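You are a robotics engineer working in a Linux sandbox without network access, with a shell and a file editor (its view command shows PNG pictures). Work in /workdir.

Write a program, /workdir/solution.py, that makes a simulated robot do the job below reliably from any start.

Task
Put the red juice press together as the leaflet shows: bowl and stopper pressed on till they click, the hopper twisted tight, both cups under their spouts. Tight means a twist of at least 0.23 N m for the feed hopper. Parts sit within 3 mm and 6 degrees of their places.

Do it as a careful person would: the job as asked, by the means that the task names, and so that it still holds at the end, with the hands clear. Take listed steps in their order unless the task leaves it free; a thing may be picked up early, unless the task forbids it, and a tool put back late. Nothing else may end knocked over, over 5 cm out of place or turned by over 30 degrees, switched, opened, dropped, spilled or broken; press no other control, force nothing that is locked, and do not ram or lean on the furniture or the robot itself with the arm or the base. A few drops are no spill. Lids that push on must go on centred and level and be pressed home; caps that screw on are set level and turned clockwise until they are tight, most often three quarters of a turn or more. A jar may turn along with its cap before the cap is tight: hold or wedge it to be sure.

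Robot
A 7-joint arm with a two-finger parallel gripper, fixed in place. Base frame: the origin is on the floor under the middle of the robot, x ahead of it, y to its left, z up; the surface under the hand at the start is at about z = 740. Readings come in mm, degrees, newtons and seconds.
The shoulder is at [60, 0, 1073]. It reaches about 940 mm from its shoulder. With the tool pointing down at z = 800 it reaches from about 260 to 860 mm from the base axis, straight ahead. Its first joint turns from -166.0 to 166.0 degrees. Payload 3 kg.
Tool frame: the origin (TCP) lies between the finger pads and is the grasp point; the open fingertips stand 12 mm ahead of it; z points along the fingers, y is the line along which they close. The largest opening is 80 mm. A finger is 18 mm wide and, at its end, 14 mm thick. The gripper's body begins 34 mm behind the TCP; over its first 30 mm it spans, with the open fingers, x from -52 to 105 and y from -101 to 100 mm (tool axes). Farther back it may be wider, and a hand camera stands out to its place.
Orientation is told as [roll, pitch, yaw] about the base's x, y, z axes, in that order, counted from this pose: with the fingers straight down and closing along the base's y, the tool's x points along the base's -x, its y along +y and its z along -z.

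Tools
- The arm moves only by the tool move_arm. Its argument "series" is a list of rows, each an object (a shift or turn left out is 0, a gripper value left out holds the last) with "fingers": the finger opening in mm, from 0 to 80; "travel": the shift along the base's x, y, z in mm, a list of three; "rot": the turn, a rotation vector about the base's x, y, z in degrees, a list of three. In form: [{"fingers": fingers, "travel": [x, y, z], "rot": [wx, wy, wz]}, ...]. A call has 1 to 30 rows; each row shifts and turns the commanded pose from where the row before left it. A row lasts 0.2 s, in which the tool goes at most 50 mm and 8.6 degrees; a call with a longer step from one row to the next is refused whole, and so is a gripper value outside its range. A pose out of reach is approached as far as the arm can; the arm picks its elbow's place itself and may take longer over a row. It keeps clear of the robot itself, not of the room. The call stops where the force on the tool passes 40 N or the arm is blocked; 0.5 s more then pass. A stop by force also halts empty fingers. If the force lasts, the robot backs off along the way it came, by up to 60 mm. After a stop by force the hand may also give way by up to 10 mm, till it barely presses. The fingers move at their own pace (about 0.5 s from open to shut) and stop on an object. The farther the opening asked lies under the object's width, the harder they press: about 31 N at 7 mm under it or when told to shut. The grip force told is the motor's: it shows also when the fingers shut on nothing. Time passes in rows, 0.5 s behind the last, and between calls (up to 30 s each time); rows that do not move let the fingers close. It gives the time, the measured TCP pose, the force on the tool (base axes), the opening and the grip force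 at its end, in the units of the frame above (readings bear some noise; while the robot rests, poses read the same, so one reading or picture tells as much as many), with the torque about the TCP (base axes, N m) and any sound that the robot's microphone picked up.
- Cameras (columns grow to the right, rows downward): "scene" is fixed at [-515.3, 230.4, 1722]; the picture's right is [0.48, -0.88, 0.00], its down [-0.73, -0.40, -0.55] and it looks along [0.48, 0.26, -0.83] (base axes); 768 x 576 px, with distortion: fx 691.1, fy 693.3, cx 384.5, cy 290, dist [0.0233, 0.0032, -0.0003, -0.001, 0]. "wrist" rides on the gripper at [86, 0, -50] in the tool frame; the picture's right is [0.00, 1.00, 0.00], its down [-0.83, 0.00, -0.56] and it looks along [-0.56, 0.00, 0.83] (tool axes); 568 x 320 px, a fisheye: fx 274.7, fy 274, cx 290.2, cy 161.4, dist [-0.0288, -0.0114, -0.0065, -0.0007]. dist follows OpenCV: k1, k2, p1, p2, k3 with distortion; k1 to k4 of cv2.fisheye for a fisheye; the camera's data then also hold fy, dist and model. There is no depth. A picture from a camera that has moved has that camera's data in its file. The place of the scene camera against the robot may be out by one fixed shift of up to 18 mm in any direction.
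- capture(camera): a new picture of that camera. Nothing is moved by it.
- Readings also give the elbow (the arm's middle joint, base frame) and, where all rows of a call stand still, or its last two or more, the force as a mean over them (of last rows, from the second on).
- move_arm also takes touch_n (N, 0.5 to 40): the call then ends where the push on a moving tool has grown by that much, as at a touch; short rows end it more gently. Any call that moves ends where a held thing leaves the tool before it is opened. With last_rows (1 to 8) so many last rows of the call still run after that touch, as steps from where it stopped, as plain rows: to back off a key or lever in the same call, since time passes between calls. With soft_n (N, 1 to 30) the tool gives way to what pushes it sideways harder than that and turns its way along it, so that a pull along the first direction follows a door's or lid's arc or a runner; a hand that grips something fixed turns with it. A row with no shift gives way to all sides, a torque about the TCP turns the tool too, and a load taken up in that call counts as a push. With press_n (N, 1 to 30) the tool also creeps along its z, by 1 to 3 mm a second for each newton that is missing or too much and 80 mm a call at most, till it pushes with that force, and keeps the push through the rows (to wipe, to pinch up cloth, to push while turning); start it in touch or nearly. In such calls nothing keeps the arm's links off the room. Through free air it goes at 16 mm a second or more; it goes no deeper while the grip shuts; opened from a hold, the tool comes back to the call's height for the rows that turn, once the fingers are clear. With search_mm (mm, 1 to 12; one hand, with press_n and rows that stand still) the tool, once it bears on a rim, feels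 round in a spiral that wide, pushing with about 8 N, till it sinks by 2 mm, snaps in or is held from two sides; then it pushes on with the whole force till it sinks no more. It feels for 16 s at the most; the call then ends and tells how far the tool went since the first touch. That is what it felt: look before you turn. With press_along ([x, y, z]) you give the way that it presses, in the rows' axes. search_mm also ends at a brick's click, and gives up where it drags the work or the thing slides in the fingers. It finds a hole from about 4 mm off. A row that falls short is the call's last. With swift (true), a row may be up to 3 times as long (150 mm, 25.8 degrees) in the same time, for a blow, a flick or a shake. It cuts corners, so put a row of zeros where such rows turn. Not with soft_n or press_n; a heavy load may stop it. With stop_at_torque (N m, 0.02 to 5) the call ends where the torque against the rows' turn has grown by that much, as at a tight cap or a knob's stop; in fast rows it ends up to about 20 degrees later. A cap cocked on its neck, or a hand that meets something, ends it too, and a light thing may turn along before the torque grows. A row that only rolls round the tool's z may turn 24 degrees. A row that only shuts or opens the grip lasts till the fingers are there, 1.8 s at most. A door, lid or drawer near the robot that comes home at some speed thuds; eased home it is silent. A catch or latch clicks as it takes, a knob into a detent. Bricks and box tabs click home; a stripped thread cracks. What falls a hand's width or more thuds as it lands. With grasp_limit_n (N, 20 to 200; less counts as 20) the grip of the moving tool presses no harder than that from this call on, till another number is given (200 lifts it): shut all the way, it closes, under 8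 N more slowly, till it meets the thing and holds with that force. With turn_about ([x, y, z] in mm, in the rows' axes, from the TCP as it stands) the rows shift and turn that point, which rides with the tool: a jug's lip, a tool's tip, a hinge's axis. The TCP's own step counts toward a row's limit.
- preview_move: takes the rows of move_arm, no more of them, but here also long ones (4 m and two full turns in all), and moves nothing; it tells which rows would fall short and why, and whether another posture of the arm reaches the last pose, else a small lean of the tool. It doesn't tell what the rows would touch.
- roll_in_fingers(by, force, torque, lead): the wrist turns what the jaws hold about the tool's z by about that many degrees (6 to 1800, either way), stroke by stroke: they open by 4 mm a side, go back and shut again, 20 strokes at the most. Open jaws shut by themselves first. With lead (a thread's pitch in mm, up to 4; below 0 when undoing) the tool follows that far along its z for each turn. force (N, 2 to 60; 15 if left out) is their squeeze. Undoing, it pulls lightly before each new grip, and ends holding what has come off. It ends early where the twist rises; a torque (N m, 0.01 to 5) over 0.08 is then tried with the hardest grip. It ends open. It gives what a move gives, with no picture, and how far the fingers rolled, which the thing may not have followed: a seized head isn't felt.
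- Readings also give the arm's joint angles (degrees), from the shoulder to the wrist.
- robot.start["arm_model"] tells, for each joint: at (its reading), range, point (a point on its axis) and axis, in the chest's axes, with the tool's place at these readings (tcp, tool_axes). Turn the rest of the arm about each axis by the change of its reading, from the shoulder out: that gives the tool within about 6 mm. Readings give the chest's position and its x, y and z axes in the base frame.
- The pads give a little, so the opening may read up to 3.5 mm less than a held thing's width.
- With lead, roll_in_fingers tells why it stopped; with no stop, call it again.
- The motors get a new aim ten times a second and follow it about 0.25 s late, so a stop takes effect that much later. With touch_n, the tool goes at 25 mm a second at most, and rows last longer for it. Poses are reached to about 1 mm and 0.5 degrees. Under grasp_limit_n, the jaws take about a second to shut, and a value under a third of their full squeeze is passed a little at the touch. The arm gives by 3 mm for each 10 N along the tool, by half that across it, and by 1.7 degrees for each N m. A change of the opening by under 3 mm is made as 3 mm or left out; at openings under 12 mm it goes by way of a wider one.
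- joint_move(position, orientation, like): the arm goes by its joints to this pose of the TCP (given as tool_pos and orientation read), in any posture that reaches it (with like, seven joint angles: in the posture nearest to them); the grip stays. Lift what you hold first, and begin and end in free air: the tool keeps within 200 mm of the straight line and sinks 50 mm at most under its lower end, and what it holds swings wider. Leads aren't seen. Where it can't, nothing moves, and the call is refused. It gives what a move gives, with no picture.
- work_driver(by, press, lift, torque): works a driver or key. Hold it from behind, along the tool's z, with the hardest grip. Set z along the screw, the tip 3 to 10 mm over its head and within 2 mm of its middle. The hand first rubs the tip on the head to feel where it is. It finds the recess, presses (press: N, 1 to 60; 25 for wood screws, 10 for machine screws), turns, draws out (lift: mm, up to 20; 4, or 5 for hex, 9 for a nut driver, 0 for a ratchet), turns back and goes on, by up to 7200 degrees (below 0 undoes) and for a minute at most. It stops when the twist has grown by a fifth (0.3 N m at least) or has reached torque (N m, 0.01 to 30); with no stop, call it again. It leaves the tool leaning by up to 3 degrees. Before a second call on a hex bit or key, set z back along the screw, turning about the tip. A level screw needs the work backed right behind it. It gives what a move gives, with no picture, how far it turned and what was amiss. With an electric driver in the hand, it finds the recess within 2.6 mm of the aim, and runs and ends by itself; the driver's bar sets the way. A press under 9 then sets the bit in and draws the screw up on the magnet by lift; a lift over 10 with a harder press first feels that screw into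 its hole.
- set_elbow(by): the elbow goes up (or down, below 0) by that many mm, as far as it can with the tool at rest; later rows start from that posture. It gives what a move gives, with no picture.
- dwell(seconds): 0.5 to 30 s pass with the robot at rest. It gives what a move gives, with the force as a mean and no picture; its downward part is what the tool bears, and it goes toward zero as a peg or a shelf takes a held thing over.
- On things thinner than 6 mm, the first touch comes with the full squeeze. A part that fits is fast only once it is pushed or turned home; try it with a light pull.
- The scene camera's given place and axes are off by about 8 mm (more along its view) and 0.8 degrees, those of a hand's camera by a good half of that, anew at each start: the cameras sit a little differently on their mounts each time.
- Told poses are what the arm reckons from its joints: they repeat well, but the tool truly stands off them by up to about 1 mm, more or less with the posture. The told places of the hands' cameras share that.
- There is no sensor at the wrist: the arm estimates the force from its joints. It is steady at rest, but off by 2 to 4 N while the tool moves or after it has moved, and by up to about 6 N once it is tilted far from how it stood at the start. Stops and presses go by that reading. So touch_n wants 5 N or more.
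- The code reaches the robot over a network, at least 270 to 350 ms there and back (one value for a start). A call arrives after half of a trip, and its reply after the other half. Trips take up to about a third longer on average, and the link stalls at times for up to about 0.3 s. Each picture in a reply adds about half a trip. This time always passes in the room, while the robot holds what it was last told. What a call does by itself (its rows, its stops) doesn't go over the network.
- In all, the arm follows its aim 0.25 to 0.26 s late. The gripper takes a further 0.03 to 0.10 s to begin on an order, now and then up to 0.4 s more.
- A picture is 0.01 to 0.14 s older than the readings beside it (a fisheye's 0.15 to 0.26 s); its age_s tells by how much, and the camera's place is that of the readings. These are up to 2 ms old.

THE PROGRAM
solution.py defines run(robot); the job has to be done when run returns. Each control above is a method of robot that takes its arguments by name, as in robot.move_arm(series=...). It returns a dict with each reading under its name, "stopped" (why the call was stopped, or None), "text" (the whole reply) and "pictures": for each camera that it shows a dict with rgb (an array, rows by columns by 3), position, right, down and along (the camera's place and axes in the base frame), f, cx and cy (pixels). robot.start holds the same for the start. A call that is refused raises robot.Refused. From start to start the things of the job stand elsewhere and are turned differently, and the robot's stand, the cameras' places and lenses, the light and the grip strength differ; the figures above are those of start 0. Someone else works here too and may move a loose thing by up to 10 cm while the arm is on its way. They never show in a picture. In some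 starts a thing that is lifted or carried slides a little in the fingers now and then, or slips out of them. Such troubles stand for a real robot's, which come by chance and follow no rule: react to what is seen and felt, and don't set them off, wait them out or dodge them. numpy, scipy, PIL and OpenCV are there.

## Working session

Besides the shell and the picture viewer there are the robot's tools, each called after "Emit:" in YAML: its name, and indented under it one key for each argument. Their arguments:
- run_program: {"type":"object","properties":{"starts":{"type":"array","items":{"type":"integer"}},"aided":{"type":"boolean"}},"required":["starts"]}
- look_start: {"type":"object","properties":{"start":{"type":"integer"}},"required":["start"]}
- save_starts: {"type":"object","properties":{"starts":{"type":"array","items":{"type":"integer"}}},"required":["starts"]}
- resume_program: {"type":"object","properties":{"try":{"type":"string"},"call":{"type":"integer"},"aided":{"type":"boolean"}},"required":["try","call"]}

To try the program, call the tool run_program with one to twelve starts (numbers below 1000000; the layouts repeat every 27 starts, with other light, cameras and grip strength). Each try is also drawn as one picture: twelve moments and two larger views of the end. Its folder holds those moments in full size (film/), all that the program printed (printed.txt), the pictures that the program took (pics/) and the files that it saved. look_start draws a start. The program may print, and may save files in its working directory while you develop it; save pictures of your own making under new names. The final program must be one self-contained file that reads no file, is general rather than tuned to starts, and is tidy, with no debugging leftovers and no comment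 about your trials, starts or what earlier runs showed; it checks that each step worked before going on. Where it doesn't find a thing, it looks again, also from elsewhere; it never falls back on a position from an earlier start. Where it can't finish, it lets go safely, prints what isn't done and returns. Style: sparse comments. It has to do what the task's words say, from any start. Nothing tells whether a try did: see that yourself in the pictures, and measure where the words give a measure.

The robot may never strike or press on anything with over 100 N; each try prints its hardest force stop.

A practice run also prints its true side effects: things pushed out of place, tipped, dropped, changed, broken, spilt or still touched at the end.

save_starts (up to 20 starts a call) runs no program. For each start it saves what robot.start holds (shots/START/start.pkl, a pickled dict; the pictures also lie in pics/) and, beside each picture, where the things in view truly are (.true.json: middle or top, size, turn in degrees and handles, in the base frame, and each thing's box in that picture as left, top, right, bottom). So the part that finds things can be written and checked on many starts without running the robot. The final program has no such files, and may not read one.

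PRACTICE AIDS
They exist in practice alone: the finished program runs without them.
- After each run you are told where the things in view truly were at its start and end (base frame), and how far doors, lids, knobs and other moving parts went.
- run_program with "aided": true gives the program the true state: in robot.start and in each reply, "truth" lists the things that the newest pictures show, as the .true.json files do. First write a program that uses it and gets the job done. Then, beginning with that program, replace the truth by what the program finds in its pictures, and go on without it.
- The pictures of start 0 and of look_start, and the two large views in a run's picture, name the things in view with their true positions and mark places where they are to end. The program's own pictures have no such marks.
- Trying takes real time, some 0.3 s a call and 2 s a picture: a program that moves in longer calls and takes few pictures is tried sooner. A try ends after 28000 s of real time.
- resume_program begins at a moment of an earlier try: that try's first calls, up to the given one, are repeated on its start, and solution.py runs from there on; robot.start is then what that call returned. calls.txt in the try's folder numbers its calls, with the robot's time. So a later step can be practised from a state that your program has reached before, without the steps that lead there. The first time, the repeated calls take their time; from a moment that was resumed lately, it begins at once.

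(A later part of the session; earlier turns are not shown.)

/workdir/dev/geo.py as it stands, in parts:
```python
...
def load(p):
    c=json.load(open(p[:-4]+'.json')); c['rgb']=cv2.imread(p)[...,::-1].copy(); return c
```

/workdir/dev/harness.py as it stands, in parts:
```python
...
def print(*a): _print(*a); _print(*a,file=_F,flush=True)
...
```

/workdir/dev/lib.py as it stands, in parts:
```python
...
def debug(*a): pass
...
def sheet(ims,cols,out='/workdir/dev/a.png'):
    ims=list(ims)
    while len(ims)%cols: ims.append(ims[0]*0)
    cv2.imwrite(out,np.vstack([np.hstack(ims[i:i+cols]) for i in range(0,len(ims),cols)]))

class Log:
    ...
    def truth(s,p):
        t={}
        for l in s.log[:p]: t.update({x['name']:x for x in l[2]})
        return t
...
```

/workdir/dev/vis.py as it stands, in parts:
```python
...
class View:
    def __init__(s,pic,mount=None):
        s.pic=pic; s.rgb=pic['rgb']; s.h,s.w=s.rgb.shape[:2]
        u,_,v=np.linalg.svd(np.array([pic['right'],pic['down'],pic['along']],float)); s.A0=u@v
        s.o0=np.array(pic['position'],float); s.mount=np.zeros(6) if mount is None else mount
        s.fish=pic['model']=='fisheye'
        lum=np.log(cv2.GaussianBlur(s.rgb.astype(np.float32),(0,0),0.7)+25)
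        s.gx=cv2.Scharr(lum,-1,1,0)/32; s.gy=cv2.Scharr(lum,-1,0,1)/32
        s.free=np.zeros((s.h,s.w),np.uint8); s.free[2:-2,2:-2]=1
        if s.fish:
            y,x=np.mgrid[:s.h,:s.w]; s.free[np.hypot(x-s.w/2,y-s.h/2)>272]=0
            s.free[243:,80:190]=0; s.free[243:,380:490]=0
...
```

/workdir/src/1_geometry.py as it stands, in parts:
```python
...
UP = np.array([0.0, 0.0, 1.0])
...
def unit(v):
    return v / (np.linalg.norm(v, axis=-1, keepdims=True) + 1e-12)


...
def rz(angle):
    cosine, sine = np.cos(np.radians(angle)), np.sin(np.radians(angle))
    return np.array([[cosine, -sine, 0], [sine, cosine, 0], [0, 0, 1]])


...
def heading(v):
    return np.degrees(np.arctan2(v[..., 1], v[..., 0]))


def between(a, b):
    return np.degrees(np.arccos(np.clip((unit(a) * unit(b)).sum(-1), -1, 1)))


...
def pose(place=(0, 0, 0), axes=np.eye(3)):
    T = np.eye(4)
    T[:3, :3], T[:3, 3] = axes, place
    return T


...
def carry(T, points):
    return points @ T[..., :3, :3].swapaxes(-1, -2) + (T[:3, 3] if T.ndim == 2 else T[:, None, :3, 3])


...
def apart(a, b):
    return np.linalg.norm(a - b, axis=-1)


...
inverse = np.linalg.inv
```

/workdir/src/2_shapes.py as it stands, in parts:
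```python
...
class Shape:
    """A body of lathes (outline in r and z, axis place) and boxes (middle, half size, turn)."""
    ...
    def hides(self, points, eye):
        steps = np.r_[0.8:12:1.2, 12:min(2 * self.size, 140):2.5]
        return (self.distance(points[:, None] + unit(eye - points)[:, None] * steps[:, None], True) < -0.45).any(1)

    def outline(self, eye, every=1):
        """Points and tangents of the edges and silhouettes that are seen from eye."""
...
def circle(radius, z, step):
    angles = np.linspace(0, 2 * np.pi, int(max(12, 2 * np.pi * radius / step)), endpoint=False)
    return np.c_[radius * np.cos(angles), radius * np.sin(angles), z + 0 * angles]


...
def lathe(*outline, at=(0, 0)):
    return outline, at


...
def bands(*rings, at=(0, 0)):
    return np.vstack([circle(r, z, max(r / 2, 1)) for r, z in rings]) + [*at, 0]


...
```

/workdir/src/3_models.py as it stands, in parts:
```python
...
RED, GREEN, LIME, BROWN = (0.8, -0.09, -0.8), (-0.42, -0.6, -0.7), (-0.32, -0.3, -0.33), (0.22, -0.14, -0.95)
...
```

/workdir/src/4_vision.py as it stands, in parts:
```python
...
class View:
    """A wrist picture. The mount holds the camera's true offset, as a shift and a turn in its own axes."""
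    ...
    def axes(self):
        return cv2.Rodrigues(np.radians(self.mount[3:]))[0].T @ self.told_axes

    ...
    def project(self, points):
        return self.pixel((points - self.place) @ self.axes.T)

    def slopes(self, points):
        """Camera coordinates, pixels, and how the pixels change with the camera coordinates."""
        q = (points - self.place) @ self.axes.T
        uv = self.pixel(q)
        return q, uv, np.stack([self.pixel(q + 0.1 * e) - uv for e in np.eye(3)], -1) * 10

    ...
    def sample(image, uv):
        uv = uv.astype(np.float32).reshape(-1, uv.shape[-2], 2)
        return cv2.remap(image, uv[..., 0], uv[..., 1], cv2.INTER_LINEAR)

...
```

```bash
cd /workdir; cat > dev/s.sh <<'E'
# usage: s.sh run pattern
grep -E "$2" /workdir/runs/$1/debug.txt | sed -E 's/ +/ /g; s/\[ /[/g; s/stopped in row/row/' | cut -c1-${3:-200}
E
for s in 26 28 33 36; do echo == $s; sh dev/s.sh 019_start$s "twisted|HEARD|inserted (bowl|hopper|auger)|press|auger [0-9-]" 150; done
```

```text
== 26
 [148 p39 244s c26] press 917.30 [-0.1 -1.9 6.8] 
 [149 p39 246s c26] press 917.20 [-0.8 -1.3 13.6] 
 [150 p39 247s c26] press 917.00 [-1.6 -2.5 19.3] 
 HEARD snap 151
 [151 p39 248s c26] press 916.10 [-4.4 -9.8 26.7] snap
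 [152 p39 250s c26] inserted bowl <[366.2 482.9 839.1] [0. -0.3 37.3] err[-0.3 0. 1.1] tilt 0/0 yaw 0.3> 0.88
 [269 p66 454s c36] twisted <[366.9 479.5 938.7] [88.6 4.9 -1.2]> [4.1 -1.7 4.6] [0.07, 0.09, -0.11] None 
 [269 p66 454s c36] auger 16.37
 [270 p66 457s c36] twisted <[363.6 479.3 933.5] [64.7 3.9 -2.5]> [0.2 0.4 -3.8] [0.15, 0.2, 0.07] None 
 [270 p66 457s c36] auger 11.15
 [271 p66 461s c36] twisted <[363.8 481.4 928.9] [40.6 2.7 -4.1]> [0.9 0.4 6.1] [0.27, -0.02, 0.14] None 
 [271 p66 461s c36] auger 6.57
 [272 p66 464s c36] twisted <[362.2 482.2 928.4] [16.9 1. -4.6]> [-0.6 -0.3 6.2] [0.21, -0.01, 0.15] None 
 [272 p66 464s c36] auger 6.06
 [273 p66 467s c36] twisted <[363.7 480.5 920.1] [40.3 2.7 -4. ]> [-2.1 -1.4 8.8] [0.21, 0.07, -0.05] None 
 [273 p66 467s c36] auger -2.24
 [274 p66 468s c36] inserted auger <[366.3 483.7 848.8] [0.4 0.2 -35. ] err[0.4 0.4 -2.2] tilt 0/0> -2.24
 HEARD pop 312
 [312 p75 530s c39] inserted hopper <[366.3 483.7 914.8] [0.1 0.3 -142.4] err[0.3 0.5 0.8] tilt 0/0> 2.88
 [323 p75 550s c39] twisted <[365.9 483.6 963.3] [124. -0.2 0.1]> [1.8 1.4 8. ] [-0.22, 0.36, 0.17] None 
 [324 p75 556s c39] twisted <[366.2 482.9 962.2] [50.1 0.2 -0.3]> [1.1 1.7 8.2] [-0.18, -0.03, 0.21] None 
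 [325 p75 564s c39] twisted <[365.7 482.4 961.7] [-24. 0.2 -0.1]> [1.2 -2.6 8.9] [0.21, 0.2, 0.18] None 
 [337 p75 586s c39] twisted <[366.1 483.1 965. ] [-170.7 0.1 -0.3]> [-1. -1.1 -0.6] [0.17, 0.0, -0.01] row 4: the torque grew by the amount asked; the
 HEARD thud 373
 [453 p102 768s c52] press 872.20 [1.4 1. 7.6] 
 [454 p102 769s c52] press 871.80 [-3.1 1.1 14.2] 
 [455 p102 770s c52] press 871.60 [-2.5 -1.3 22.1] 
 [456 p102 772s c52] press 871.40 [-3.4 -0.6 28.3] 
The juice press is assembled.
== 28
 [147 p39 240s c24] press 917.10 [-2.6 -0.9 8.3] 
 [148 p39 242s c24] press 916.90 [-2.5 -3. 15.8] 
 HEARD snap 149
 [149 p39 243s c24] press 915.80 [-6.1 -8.2 20.1] snap
 [150 p39 245s c24] inserted bowl <[434.7 443.7 839.1] [-0.2 -0.7 135.3] err[-0.8 0.3 1.2] tilt 1/0 yaw -0.7> 0.28
 [313 p73 508s c38] twisted <[434.5 442.6 923.7] [111.7 2.8 1.1]> [-4.1 -1.4 5.2] [0.02, -0.03, 0.15] None 
 [313 p73 508s c38] auger 4.92
 [314 p73 510s c38] twisted <[434.3 442.3 923.4] [102.1 2.9 0.7]> [-1.7 0.3 -0.8] [-0.06, -0.19, 0.19] row 5: the torque grew by the amount asked; the
 [314 p73 510s c38] auger 4.62
 [315 p73 513s c38] twisted <[434.1 442.8 922.8] [78.4 2.9 -0.4]> [-4.9 -1.4 6.9] [-0.1, -0.1, 0.2] None 
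 [315 p73 513s c38] auger 4.03
 [316 p73 517s c38] twisted <[433.7 443.1 922.2] [54.3 2.5 -1.8]> [-4.4 0.4 7.1] [0.0, -0.16, 0.35] None 
 [316 p73 517s c38] auger 3.42
 [317 p73 520s c38] twisted <[434.6 442.9 922. ] [77.7 3. -0.8]> [-2.5 1.4 6.8] [-0.04, -0.19, 0.05] None 
 [317 p73 520s c38] auger 3.22
 [318 p73 523s c38] twisted <[434.3 442.7 921.7] [101.7 3.1 0.6]> [-3.3 2.1 6.5] [-0.05, -0.13, -0.11] None 
 [318 p73 523s c38] auger 2.92
 [319 p73 524s c38] inserted auger <[434.1 441.9 855. ] [0.4 -0.1 101.6] err[-0.7 -1.3 4. ] tilt 0/0> 2.92
 HEARD pop 358
 [358 p82 592s c41] inserted hopper <[434.2 443.5 916.1] [0. -0.3 -104.8] err[0.1 0.6 2.1] tilt 0/0> 2.84
 [369 p82 613s c41] twisted <[433.7 443.9 964.9] [116.2 -0.1 0.2]> [-1.4 -2. 7.8] [0.11, 0.1, 0.18] None 
 [370 p82 622s c41] twisted <[434.6 443.6 963.4] [42.4 0.2 -0.2]> [1.6 1.4 8. ] [-0.16, 0.01, 0.34] None 
 [371 p82 628s c41] twisted <[434.5 443.3 963.1] [-31.8 -0.1 -0.3]> [1.9 -1.8 8.4] [0.02, -0.22, 0.37] None 
 [383 p82 660s c41] twisted <[433.8 442.8 966.3] [116. -0. -0.1]> [-1.7 -1. 6.7] [-0.01, -0.27, 0.22] None 
 [384 p82 667s c41] twisted <[433.7 443.5 966. ] [42. 0.1 -0.2]> [-1.8 -0.2 9.3] [-0.07, -0.14, 0.38] None 
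 [385 p82 673s c41] twisted <[433.2 443. 965.6] [-32.1 -0. -0.2]> [-0.5 -0.2 7.4] [0.0, -0.16, 0.4] None 
 [397 p82 697s c41] twisted <[434.3 444. 966.4] [171.6 0.1 -0.3]> [-0.8 0.5 -0.6] [0.11, -0.14, 0.07] row 7: the torque grew by the amount asked; the 
 [610 p109 1038s c50] press 879.80 [-3.3 0.4 5.5] 
 [611 p109 1039s c50] press 878.70 [-4. -0.5 10.6] 
 [612 p109 1041s c50] press 876.60 [-2.4 0.8 13.4] 
 [613 p109 1042s c50] press 874.40 [0.9 0.6 15.9] 
 [614 p109 1044s c50] press 873.50 [1. -0.9 20.8] 
 [615 p109 1045s c50] press 873.30 [1.2 -2.8 27.6] 
 [616 p109 1046s c50] press 873.20 [1.7 -1.7 33.4] 
The juice press is assembled.
== 33
 [148 p39 235s c25] press 916.90 [-0.6 -1.7 8.7] 
 [149 p39 236s c25] press 916.80 [-1.3 -1.2 15.4] 
 [150 p39 238s c25] press 916.70 [-2.2 -3.1 21.5] 
 HEARD snap 151
 [151 p39 239s c25] press 915.70 [-3.5 -4.9 27.2] snap
 [152 p39 241s c25] inserted bowl <[411.7 512.5 838.7] [0.1 0.1 -44.4] err[0.1 0.6 0.7] tilt 0/0 yaw -0.4> 1.02
 [270 p66 446s c36] inserted auger <[410.9 512.3 852.2] [-0.5 0.3 -44.7] err[-1.8 0.5 0.2] tilt 1/2> 1.36
 HEARD pop 308
 [308 p75 500s c39] inserted hopper <[411.6 512.3 914.6] [0.2 -0.1 135.3] err[-0.3 0.2 -0.4] tilt 0/0> 2.74
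 [319 p75 521s c39] twisted <[411.8 512.4 963.7] [122. -0.1 -0.1]> [0.4 -2.5 7.1] [-0.11, 0.12, 0.11] None 
 [320 p75 531s c39] twisted <[412. 512. 963.1] [47.9 0.2 -0.3]> [0.3 -1.6 8.8] [0.17, 0.13, 0.31] None 
 [321 p75 537s c39] twisted <[412.1 511.7 962.9] [-26.2 0. -0.2]> [0.8 -0.7 9.1] [0.07, 0.11, 0.4] None 
 [333 p75 565s c39] twisted <[412. 511.8 966. ] [140. 0.1 -0.2]> [0.2 -0.3 3.4] [-0.08, -0.01, -0.04] row 20: the torque grew by the amount asked; the
 [417 p93 709s c46] press 871.70 [-0.5 -1.4 5.7] 
 [418 p93 710s c46] press 871.50 [0.6 -2.4 12.9] 
 [419 p93 712s c46] press 871.10 [0.5 -4.2 19.2] 
 [420 p93 713s c46] press 870.80 [1.1 -4.8 26.1] 
 [421 p93 714s c46] press 870.70 [-0.4 -6.1 28.8] 
The juice press is assembled.
== 36
 [147 p39 235s c23] press 920.10 [-0.9 -1.3 7.6] 
 [148 p39 236s c23] press 919.80 [-1.8 -2. 13.3] 
 HEARD snap 149
 [149 p39 238s c23] press 918.70 [-2.5 -6.6 19.8] snap
 [150 p39 239s c23] inserted bowl <[375.8 606.9 838.2] [0.1 0.2 -40.2] err[-0.2 -0.6 0.2] tilt 0/0 yaw -0.2> 0.11
 [388 p75 631s c36] twisted <[379.7 605.5 938.3] [146.2 3.9 3.4]> [0.5 2.1 5.2] [-0.23, -0.32, 0.14] None 
 [388 p75 631s c36] auger 16.10
 [389 p75 634s c36] twisted <[379.5 604.4 938.3] [122.1 4.9 1.6]> [2.6 -0.2 6.3] [0.04, -0.19, 0.13] None 
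 [389 p75 634s c36] auger 16.10
 [390 p75 636s c36] twisted <[377.5 603.3 938.3] [98.1 5.3 -0.3]> [1.6 -0.6 3.8] [-0.17, -0.12, 0.04] None 
 [390 p75 636s c36] auger 16.11
 [391 p75 639s c36] twisted <[375.1 604. 937.9] [74.1 4.6 -2.5]> [1. 0.1 5.1] [-0.23, -0.12, -0.01] None 
 [391 p75 639s c36] auger 15.70
 [392 p75 642s c36] twisted <[376.2 604.4 926.2] [98.2 5.5 -0.2]> [-1.5 4.2 5.3] [-0.22, -0.04, -0.12] None 
 [392 p75 642s c36] auger 4.03
 [393 p75 644s c36] twisted <[376.5 605.9 925.9] [109.8 5.1 1.2]> [0.3 2.4 0.9] [-0.29, 0.1, -0.2] row 6: the torque grew by the amount asked; the com
 [393 p75 644s c36] auger 3.71
 [394 p75 645s c36] inserted auger <[374.4 609.8 854.7] [-0.2 0.3 -100.6] err[-1.3 2.7 -2.3] tilt 0/1> 3.72
 HEARD pop 432
 [432 p84 707s c40] inserted hopper <[376.1 607.4 914.3] [0.2 -0.1 109.8] err[0.1 -0.7 -0.7] tilt 0/0> 2.37
 [443 p84 728s c40] twisted <[376. 607.7 963.9] [128.9 -0.1 0.1]> [2.5 2.1 7.8] [-0.36, 0.06, 0.21] None 
 [444 p84 738s c40] twisted <[376.1 607.7 963.1] [55.2 0.3 -0.3]> [2.7 4.2 9.3] [-0.2, -0.11, 0.27] None 
 [445 p84 747s c40] twisted <[376.2 606.6 962.9] [-19. 0.2 -0.2]> [2.8 0.6 6.8] [-0.12, -0.3, 0.22] None 
 [457 p84 778s c40] twisted <[375.3 607.5 965.4] [128.8 0.1 -0.3]> [0.1 -1.8 7.5] [-0.17, -0.22, 0.28] None 
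 [458 p84 784s c40] twisted <[375. 607.1 964.7] [54.8 0. -0.1]> [-0.7 0.9 8.2] [-0.08, -0.19, 0.28] None 
 [459 p84 789s c40] twisted <[375.9 607. 964.7] [-19.2 -0.1 -0.2]> [0.9 0.5 7.2] [-0.02, 0.04, 0.17] None 
 [471 p84 819s c40] twisted <[375.2 607.3 965.5] [136.2 0.2 -0.3]> [0.3 3. 4.3] [-0.25, -0.1, -0.03] row 23: the torque grew by the amount asked; the 
 [556 p102 972s c45] press 872.30 [1.4 0.8 7.3] 
 [557 p102 973s c45] press 872.10 [0.8 -1.7 12.7] 
 [558 p102 974s c45] press 871.90 [0.8 -2.3 19. ] 
 [559 p102 976s c45] press 871.70 [1.9 -5.5 26.1] 
 [560 p102 977s c45] press 871.70 [1.5 -6.7 28.4] 
 [561 p102 978s c45] press 871.60 [1.1 -7.5 30.4] 
The juice press is assembled.
```

```bash
cd /workdir; for s in 26 28 33 36; do echo == $s; sh dev/s.sh 019_start$s "inspect auger|verify auger" 330; done; sh dev/s.sh 019_start26 "aim" | head -4; ls runs/011_start26; grep -n -i -B3 -A25 "hopper" runs/011_start26/solution.py | sed -n 1,70p
```

```text
== 26
 [261 p65 434s c36] inspect auger <[523.9 279.5 772. ] [0.1 0.1 -0. ] err[0.9 -0.6 -1. ] tilt 0/1> 0.32 <[-0.1 0. 0. ] [-0. -0. -0.]> <[522.1 278.2 770.6] [-4.1 2.2 -0.3] err[0.5 0.8 -2.5] tilt 5/1> 0.46 <[-3.9 0.3 1.6] [-0.9 4.5 0.3]>
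 [266 p66 443s c36] inspect auger <[366.8 483. 945.7] [-0.1 -0.2 37.2] err[-0.3 -0. -2.3] tilt 0/4> 0.43 <[0.1 0. 0. ] [-0. 0. -0.]> <[366.1 482. 946.6] [0.9 0.5 37.5] err[-0.5 -1.5 -1.4] tilt 1/4> 0.53 <[1.9 0.3 -1. ] [-0.6 -1.1 -0.2]>
 [285 p69 483s c37] verify auger <[359.5 483.1 851.2] [2.2 5.6 37.3] err[-1.8 -0.1 0. ] tilt 6/0> 0.29 [-6.55 0.23 0.27] 5.92 0.10
== 28
 [280 p72 448s c38] inspect auger <[531.9 269.9 772.1] [-0.1 0.2 -0. ] err[-1.9 -0.1 -0.9] tilt 0/0> 0.28 <[0.2 -0. 0. ] [0. 0. -0.]> <[528. 270.3 775.6] [0.1 2.9 -0. ] err[-4.2 0.2 2.5] tilt 3/0> 0.56 <[0.8 0.1 -3.3] [-0.2 2.7 0. ]>
 [285 p73 459s c38] inspect auger <[434.2 442.9 945.5] [-0.2 -0.2 135.6] err[2.1 -2.2 2.5] tilt 0/2> 0.52 <[0.2 -0. 0. ] [0. 0.1 -0. ]> <[434.1 442.8 944.4] [-1.8 0.5 135.5] err[1.4 -1.6 1.4] tilt 1/2> 0.55 <[-1.4 0.1 1.2] [-0. 1.5 0. ]>
 [330 p76 539s c39] verify auger <[434.5 448.2 852. ] [1.9 -5.7 135.3] err[-0.7 2.3 0.8] tilt 5/0> 0.30 [0.91 4.72 -0.3 ] 4.68 0.12
== 33
 [262 p65 427s c36] inspect auger <[479. 321.8 771.9] [-0.1 -0.1 -0.2] err[-0.1 -0.1 -1.1] tilt 0/0> 0.24 <[0.3 0. 0. ] [-0. 0. 0.]> <[478.1 320.3 772.7] [-1.1 -1.5 -0.3] err[-1.9 -1. -0.3] tilt 2/0> 0.49 <[2.9 -0.3 -0.7] [1. -1.4 0.1]>
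 [267 p66 436s c36] inspect auger <[412.6 511.8 943.8] [0.3 -0.1 -44.8] err[-1.6 -0.3 -0.2] tilt 0/2> 0.49 <[-0.2 -0. -0. ] [0. -0. -0.]> <[409.9 515.8 952. ] [2.3 2.7 -45. ] err[-3.1 1.9 8. ] tilt 3/2> 0.56 <[0.8 0.2 -7.9] [-0.7 3.3 0.3]>
 [281 p69 459s c36] verify auger <[413. 512.4 849.1] [0.5 -0.1 -44.7] err[-0.1 0.1 -1.9] tilt 1/0> 0.29 [0.8 0.45 -1.78] 0.53 0.10
== 36
 [257 p65 417s c33] inspect auger <[447.4 406.4 773. ] [-0. 0.1 0.2] err[0.4 -0.6 0. ] tilt 0/0> 0.39 <[0. -0. -0.] [0. 0. -0.]> <[441.8 404.7 775.3] [-1. 3.1 0.3] err[-3.2 -1.7 2.2] tilt 3/0> 0.57 <[1.9 -0. -2.2] [0.2 3.2 -0. ]>
 [262 p66 426s c33] inspect auger <[375.6 607.6 945. ] [-0.2 0.3 -40.3] err[-4.2 0.6 2. ] tilt 0/3> 0.54 <[0.1 -0. 0. ] [0. 0. -0.]> <[375.4 607.6 944.7] [-0.3 0.9 -40.3] err[-4. 0.5 1.7] tilt 1/3> 0.55 <[-0.4 0.1 0.4] [0.1 0.7 -0. ]>
 [293 p67 474s c33] inspect auger <[375.5 606.8 945. ] [-0. -0.2 -40.3] err[-3.6 0.8 1. ] tilt 0/3> 0.54 <[-0.1 -0. -0. ] [0. -0. -0.]> <[375.5 606.6 944.9] [-0.2 -0. -40.3] err[-3.4 0.7 0.9] tilt 0/3> 0.55 <[-0.3 -0. 0.1] [0.2 0.1 -0. ]>
 [324 p68 523s c33] inspect auger <[375.8 606.5 944.3] [-0. -0.2 -40.3] err[-3.3 0.6 1.3] tilt 0/3> 0.50 <[-0. -0. 0.] [0. -0. -0.]> <[376.1 606.3 944.6] [-0.1 -0.9 -40.2] err[-3.4 0.5 1.6] tilt 1/3> 0.52 <[0.4 -0.1 -0.3] [0. -0.6 -0.1]>
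 [357 p69 580s c34] inspect auger <[95.4 606.4 778.6] [0.1 0.3 0.1] err[-3.4 -1.6 1.6] tilt 0/3> 0.49 <[0.1 -0.1 -0. ] [0. 0. -0.]> <[95. 606. 779.] [-0.2 0.3 0.2] err[-3.8 -1.9 2. ] tilt 0/3> 0.55 <[0.5 -0. -0.4] [0.3 0.1 -0.1]>
 [380 p74 613s c36] inspect auger <[101.8 608.5 771.6] [0. 0.2 -0.1] err[-0.1 -0.5 -0.4] tilt 0/0> 0.32 <[0. 0. 0.] [-0. 0. 0.]> <[104.4 608.5 770.3] [1.8 -4.7 -0.4] err[-0.5 -1.6 -1.9] tilt 5/0> 0.49 <[-3.9 0.3 1.6] [-0.9 5.1 0.3]>
 [385 p75 621s c36] inspect auger <[375.7 607.1 944.7] [-0.1 -0. -40.2] err[-1.3 -0.8 -2.3] tilt 0/5> 0.49 <[-0. 0. -0.] [-0. 0. 0.]> <[376.2 606.1 945.3] [-0.7 0.1 -40.1] err[-0.6 -1.5 -1.7] tilt 1/5> 0.54 <[0.9 0.2 -0.7] [-0.6 -0.3 -0. ]>
 [405 p78 662s c37] verify auger <[373. 603. 851.5] [-4.4 0.9 -40.1] err[-1.5 -2.7 0.3] tilt 4/0> 0.27 [-2.57 -4.16 0.51] 4.44 0.09
 [57 p19 94s c18] aim [-0.42 0.17 0.12] [-0.42 0.58 -0.09]
 [96 p28 160s c21] aim [0.28 0. -0.26] [0.08 0.26 -0.38]
 [134 p37 216s c25] aim [0.16 -0.56 0.21] [0.36 -0.15 0.13]
 [177 p46 284s c29] aim [-0.02 -0.41 0.09] [-0.04 -0.08 -0.13]
calls.txt
film
film.png
pics
printed.txt
solution.py
36-    for i in range(3):
37-        a.rows([{'rot':[0,0,-4]}]*6,press_n=8,stop_at_torque=0.3); a.cap('wrist',n)
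38-    a.grip(30); a.z(1000); a.cap('wrist',n)
39:    n='feed hopper'; p=C(n); y=az(p)
40-    over(p,900,y,80); a.z(802); a.grip(0); a.z(1000); a.cap('wrist',n)
41-    over(ax,1000,az(ax)+90); a.cap('wrist',n); a.z(955,step=2,touch_n=6); a.cap('wrist',n)
42-    for i in range(7):
43-        r=a.rows([{'rot':[0,0,-4]}]*6,press_n=8,stop_at_torque=0.4); a.cap('wrist',n,'bowl')
44-        if r['stopped']: break
45-    a.grip(75); a.z(1060); a.cap('wrist',n)
46-    n='pusher'; p=C(n); y=az(p)
47-    over(p,900,y,50); a.z(824); a.grip(0); a.z(1090); a.cap('wrist',n)
48-    over(ax,1090,az(ax)); a.cap('wrist',n); a.z(1020,step=10,touch_n=6); a.z(980,step=2,touch_n=6); a.cap('wrist',n); a.grip(45); a.z(1080); a.cap('wrist',n)
49-    n='spout stopper'; p=C(n); sd=my-130
50-    R=down(az(p),22)
51-    over(p,900,R,35); a.cap('wrist',n); g=np.array([p[0],p[1],T[n]['foot_top_z'][0]+16]); a.go(g-R[:,2]*4+[0,0,30]); a.go(g-R[:,2]*4); a.grip(0); a.z(1080); a.cap('wrist',n)
52-    s=np.array([*(ax+(rz(sd)@[79,0,0])[:2]),863-7+16]); R=down(sd+180,22)
53-    t=s-R[:,2]*4; out=rz(sd)@[1,0,0]
54-    over(t+out*50,900,R); a.go(t+[0,0,14]); a.cap('wrist',n); a.go(t-[0,0,5],step=1.5,touch_n=6); a.cap('wrist',n); a.cap('scene')
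55-    for f in (10,20,30):
56-        a.rows([{'travel':[0,0,0]}]*5,press_n=f,press_along=[0,0,-1]); a.cap('wrist',n)
57:    a.grip(30); a.go(a.p+out*40+[0,0,40]); a.cap('wrist',n,'cup','hopper','pusher'); a.cap('scene')
```

```bash
cd /workdir; cat > dev/t9.py <<'E'
exec(open('/workdir/dev/lib.py').read())
D=[]
for run in ('018_start26','019_start26','019_start28','019_start33','019_start36'):
    L=Log(run)
    for i,(p,a,ih,*_) in enumerate(L.events):
        if a[0]=='grasp' and a[1]=='auger':
            t=L.truth(p)['auger']; T=a[2]@pose(axes=rz(t['yaw']-heading(a[2][:3,0]))); T[2,3]=747.7
            for q in range(p-3,p+1): D.append((L.log[q-1],L.mount,T))
pickle.dump(D,open('dev/auger.pkl','wb')); print(len(D))
ims=[]
for l,m,T in D[3::4][:6]+D[0::4][:6]:
    v=View(dict(l[1],rgb=cv2.imdecode(l[1]['rgb'],1)),m,l[3],l[4]); c=T[:3,3]+UP*32; u=v.project(c[None])[0]
    e=carry(inverse(T),v.place); print(heading(e).round(),between(e-UP*32,UP).round(),end=' | ')
    im=np.clip((v.lens['rgb'][...,::-1]/255)**0.6*330,0,255).astype(np.uint8)
    s=274*45/np.linalg.norm(c-v.place)
    M=np.float32([[-160/s,0,160+u[0]*160/s],[0,-160/s,160+u[1]*160/s]])
    ims.append(cv2.warpAffine(im,M,(320,320),flags=cv2.INTER_CUBIC))
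sheet(ims,4)
E
python dev/t9.py
```

```text
24
-142.0 33.0 | -142.0 33.0 | 19.0 32.0 | 64.0 32.0 | -13.0 32.0 | -179.0 32.0 | 86.0 34.0 | 86.0 34.0 | -11.0 33.0 | 11.0 33.0 | -161.0 33.0 | 27.0 33.0 | 
```

View /workdir/dev/a.png

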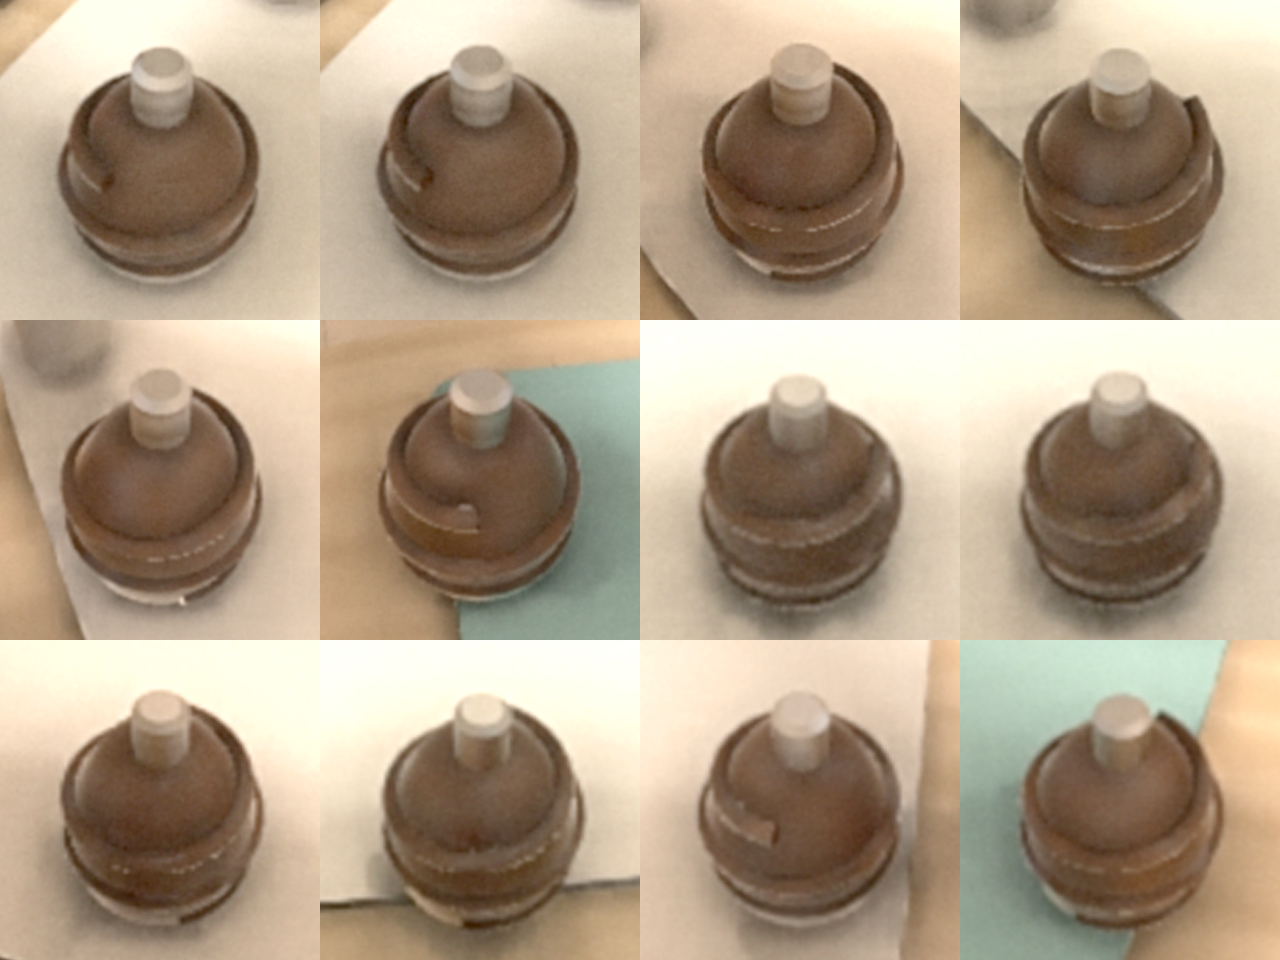

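```bash
cd /workdir; cat > dev/t10.py <<'E'
exec(open('/workdir/dev/lib.py').read())
from scipy.optimize import minimize
D=pickle.load(open('dev/auger.pkl','rb'))
V=[(View(dict(l[1],rgb=cv2.imdecode(l[1]['rgb'],1)),m,l[3],l[4]),T) for l,m,T in D]
V=[(v,T) for v,T in V if apart(v.place,T[:3,3])<290]
for v,T in V:
    sm=cv2.GaussianBlur(v.lens['rgb'].astype(np.float32),(0,0),1.0); v.bx,v.by=(cv2.Scharr(np.log(sm+25),-1,*o)/32 for o in((1,0),(0,1)))
def score(v,T,p,t):
    p=carry(T,p); q,uv,Dm=v.slopes(p); n=unit(np.einsum('nij,nj->ni',Dm,t@T[:3,:3].T@v.axes.T)[:,::-1]*[1,-1])
    g=np.sqrt(((v.sample(v.bx,uv)[0]*n[:,:1]+v.sample(v.by,uv)[0]*n[:,1:])**2).mean(1)); return np.minimum(g,.25).sum()
def helix(x,dz):
    t=np.linspace(0,1,160); r=np.interp(t,np.linspace(0,1,5),x[:5]); z=x[5]+(x[6]-x[5])*t+dz; a=np.radians(900*t)
    p=np.c_[r*np.cos(a),r*np.sin(a),z]; return p,unit(np.gradient(p,axis=0))
core=Shape([lathe((0,0),(23,0),(25,15),(23,30),(16,45),(8,55),(6.8,55),(6.8,72),(0,72))],paint=[(BROWN,bands((20,20)))])
x=np.array([27,29.5,29,26,21,6,46,2.]); 
for it in range(2):
    vis=[[~core.hides(helix(x,s*x[7])[0],carry(inverse(T),v.place)) for s in(-1,1)] for v,T in V]
    def f(x): return -sum(score(v,T,*(a[m] for a in helix(x,s*x[7]))) for (v,T),ms in zip(V,vis) for s,m in zip((-1,1),ms))
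    r=minimize(f,x,method='Powell',options=dict(xtol=.05,ftol=1e-3,direc=np.eye(8)*1.0,maxfev=700)); x=r.x; print(x,r.fun)
ims=[]
for v,T in V[1::2][:8]:
    c=T[:3,3]+UP*32; u=v.project(c[None])[0]; e=carry(inverse(T),v.place)
    im=np.clip((v.lens['rgb'][...,::-1]/255)**0.6*330,0,255).astype(np.uint8); s=274*42/np.linalg.norm(c-v.place)
    M=np.float32([[-160/s,0,160+u[0]*160/s],[0,-160/s,160+u[1]*160/s]]); im=cv2.warpAffine(im,M,(320,320),flags=cv2.INTER_CUBIC)
    for P,col in((helix(x,x[7])[0],(255,0,255)),(helix(x,-x[7])[0],(255,255,0)),(core.outline(e)[0],(0,255,0))):
        for w in v.project(carry(T,P[~core.hides(P,e)])): cv2.circle(im,tuple(np.int32(M@[*w,1])),1,col,-1)
    ims.append(im)
sheet(ims,4)
E
python dev/t10.py
```

```text
[28.78 28.76 29.97 26.61 22.91  7.45 48.35  0.01] -797.4492082297314
[28.78 28.76 29.97 26.61 22.92  7.45 48.35  0.01] -803.1627537887631
```

View /workdir/dev/a.png

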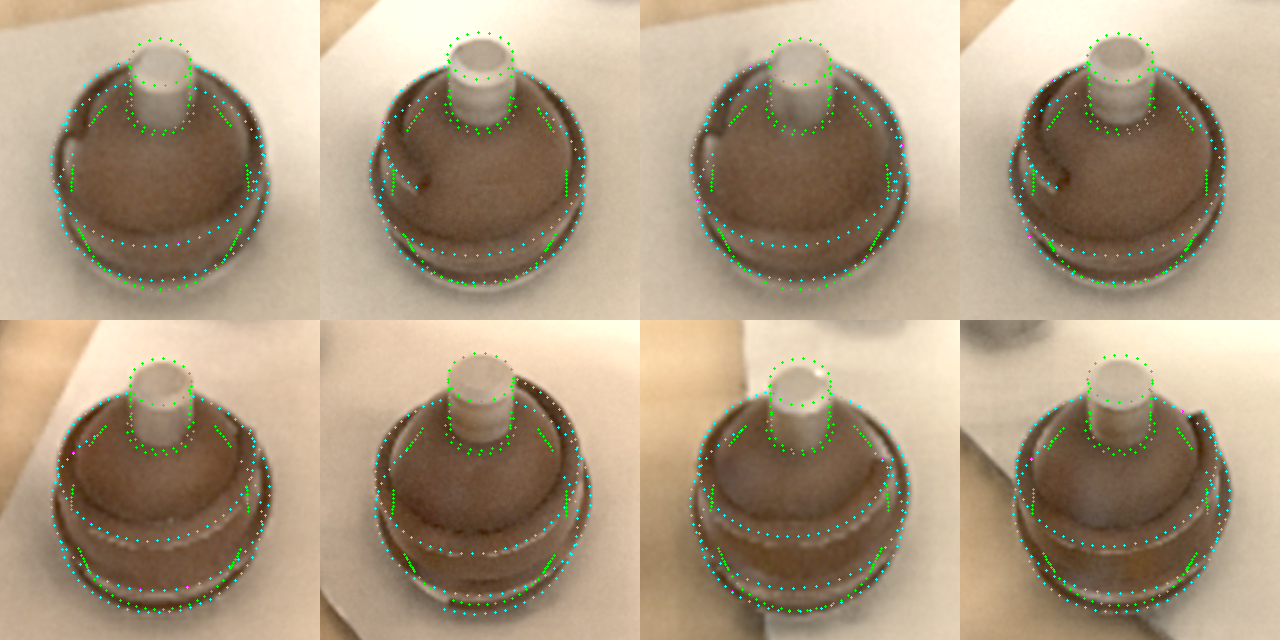

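```bash
cd /workdir; python - <<'E'
p='dev/t10.py'; s=open(p).read()
s=s.replace("(0,0),1.0)","(0,0),0.7)").replace("lathe((0,0),(23,0),(25,15),(23,30),(16,45),(8,55),(6.8,55),(6.8,72),(0,72))","lathe((0,0),(24,0),(25.5,8),(25.5,28),(22.5,38),(18,48),(12,54),(6.8,56),(6.8,70.5),(0,72))")
s=s.replace("x=np.array([27,29.5,29,26,21,6,46,2.])","x=np.array([28,29.5,30,27,22.5,7,47,0.])").replace("range(2):\n    vis","range(3):\n    vis")
open(p,'w').write(s)
E
python dev/t10.py
```

```text
[28.6  28.65 30.   26.77 23.07  7.17 48.19 -0.  ] -855.7972480134882
[28.6  28.65 30.   26.77 23.07  7.17 48.19 -0.  ] -859.1578332485757
[28.6  28.65 30.   26.77 23.07  7.17 48.19 -0.  ] -859.1621746376713
```

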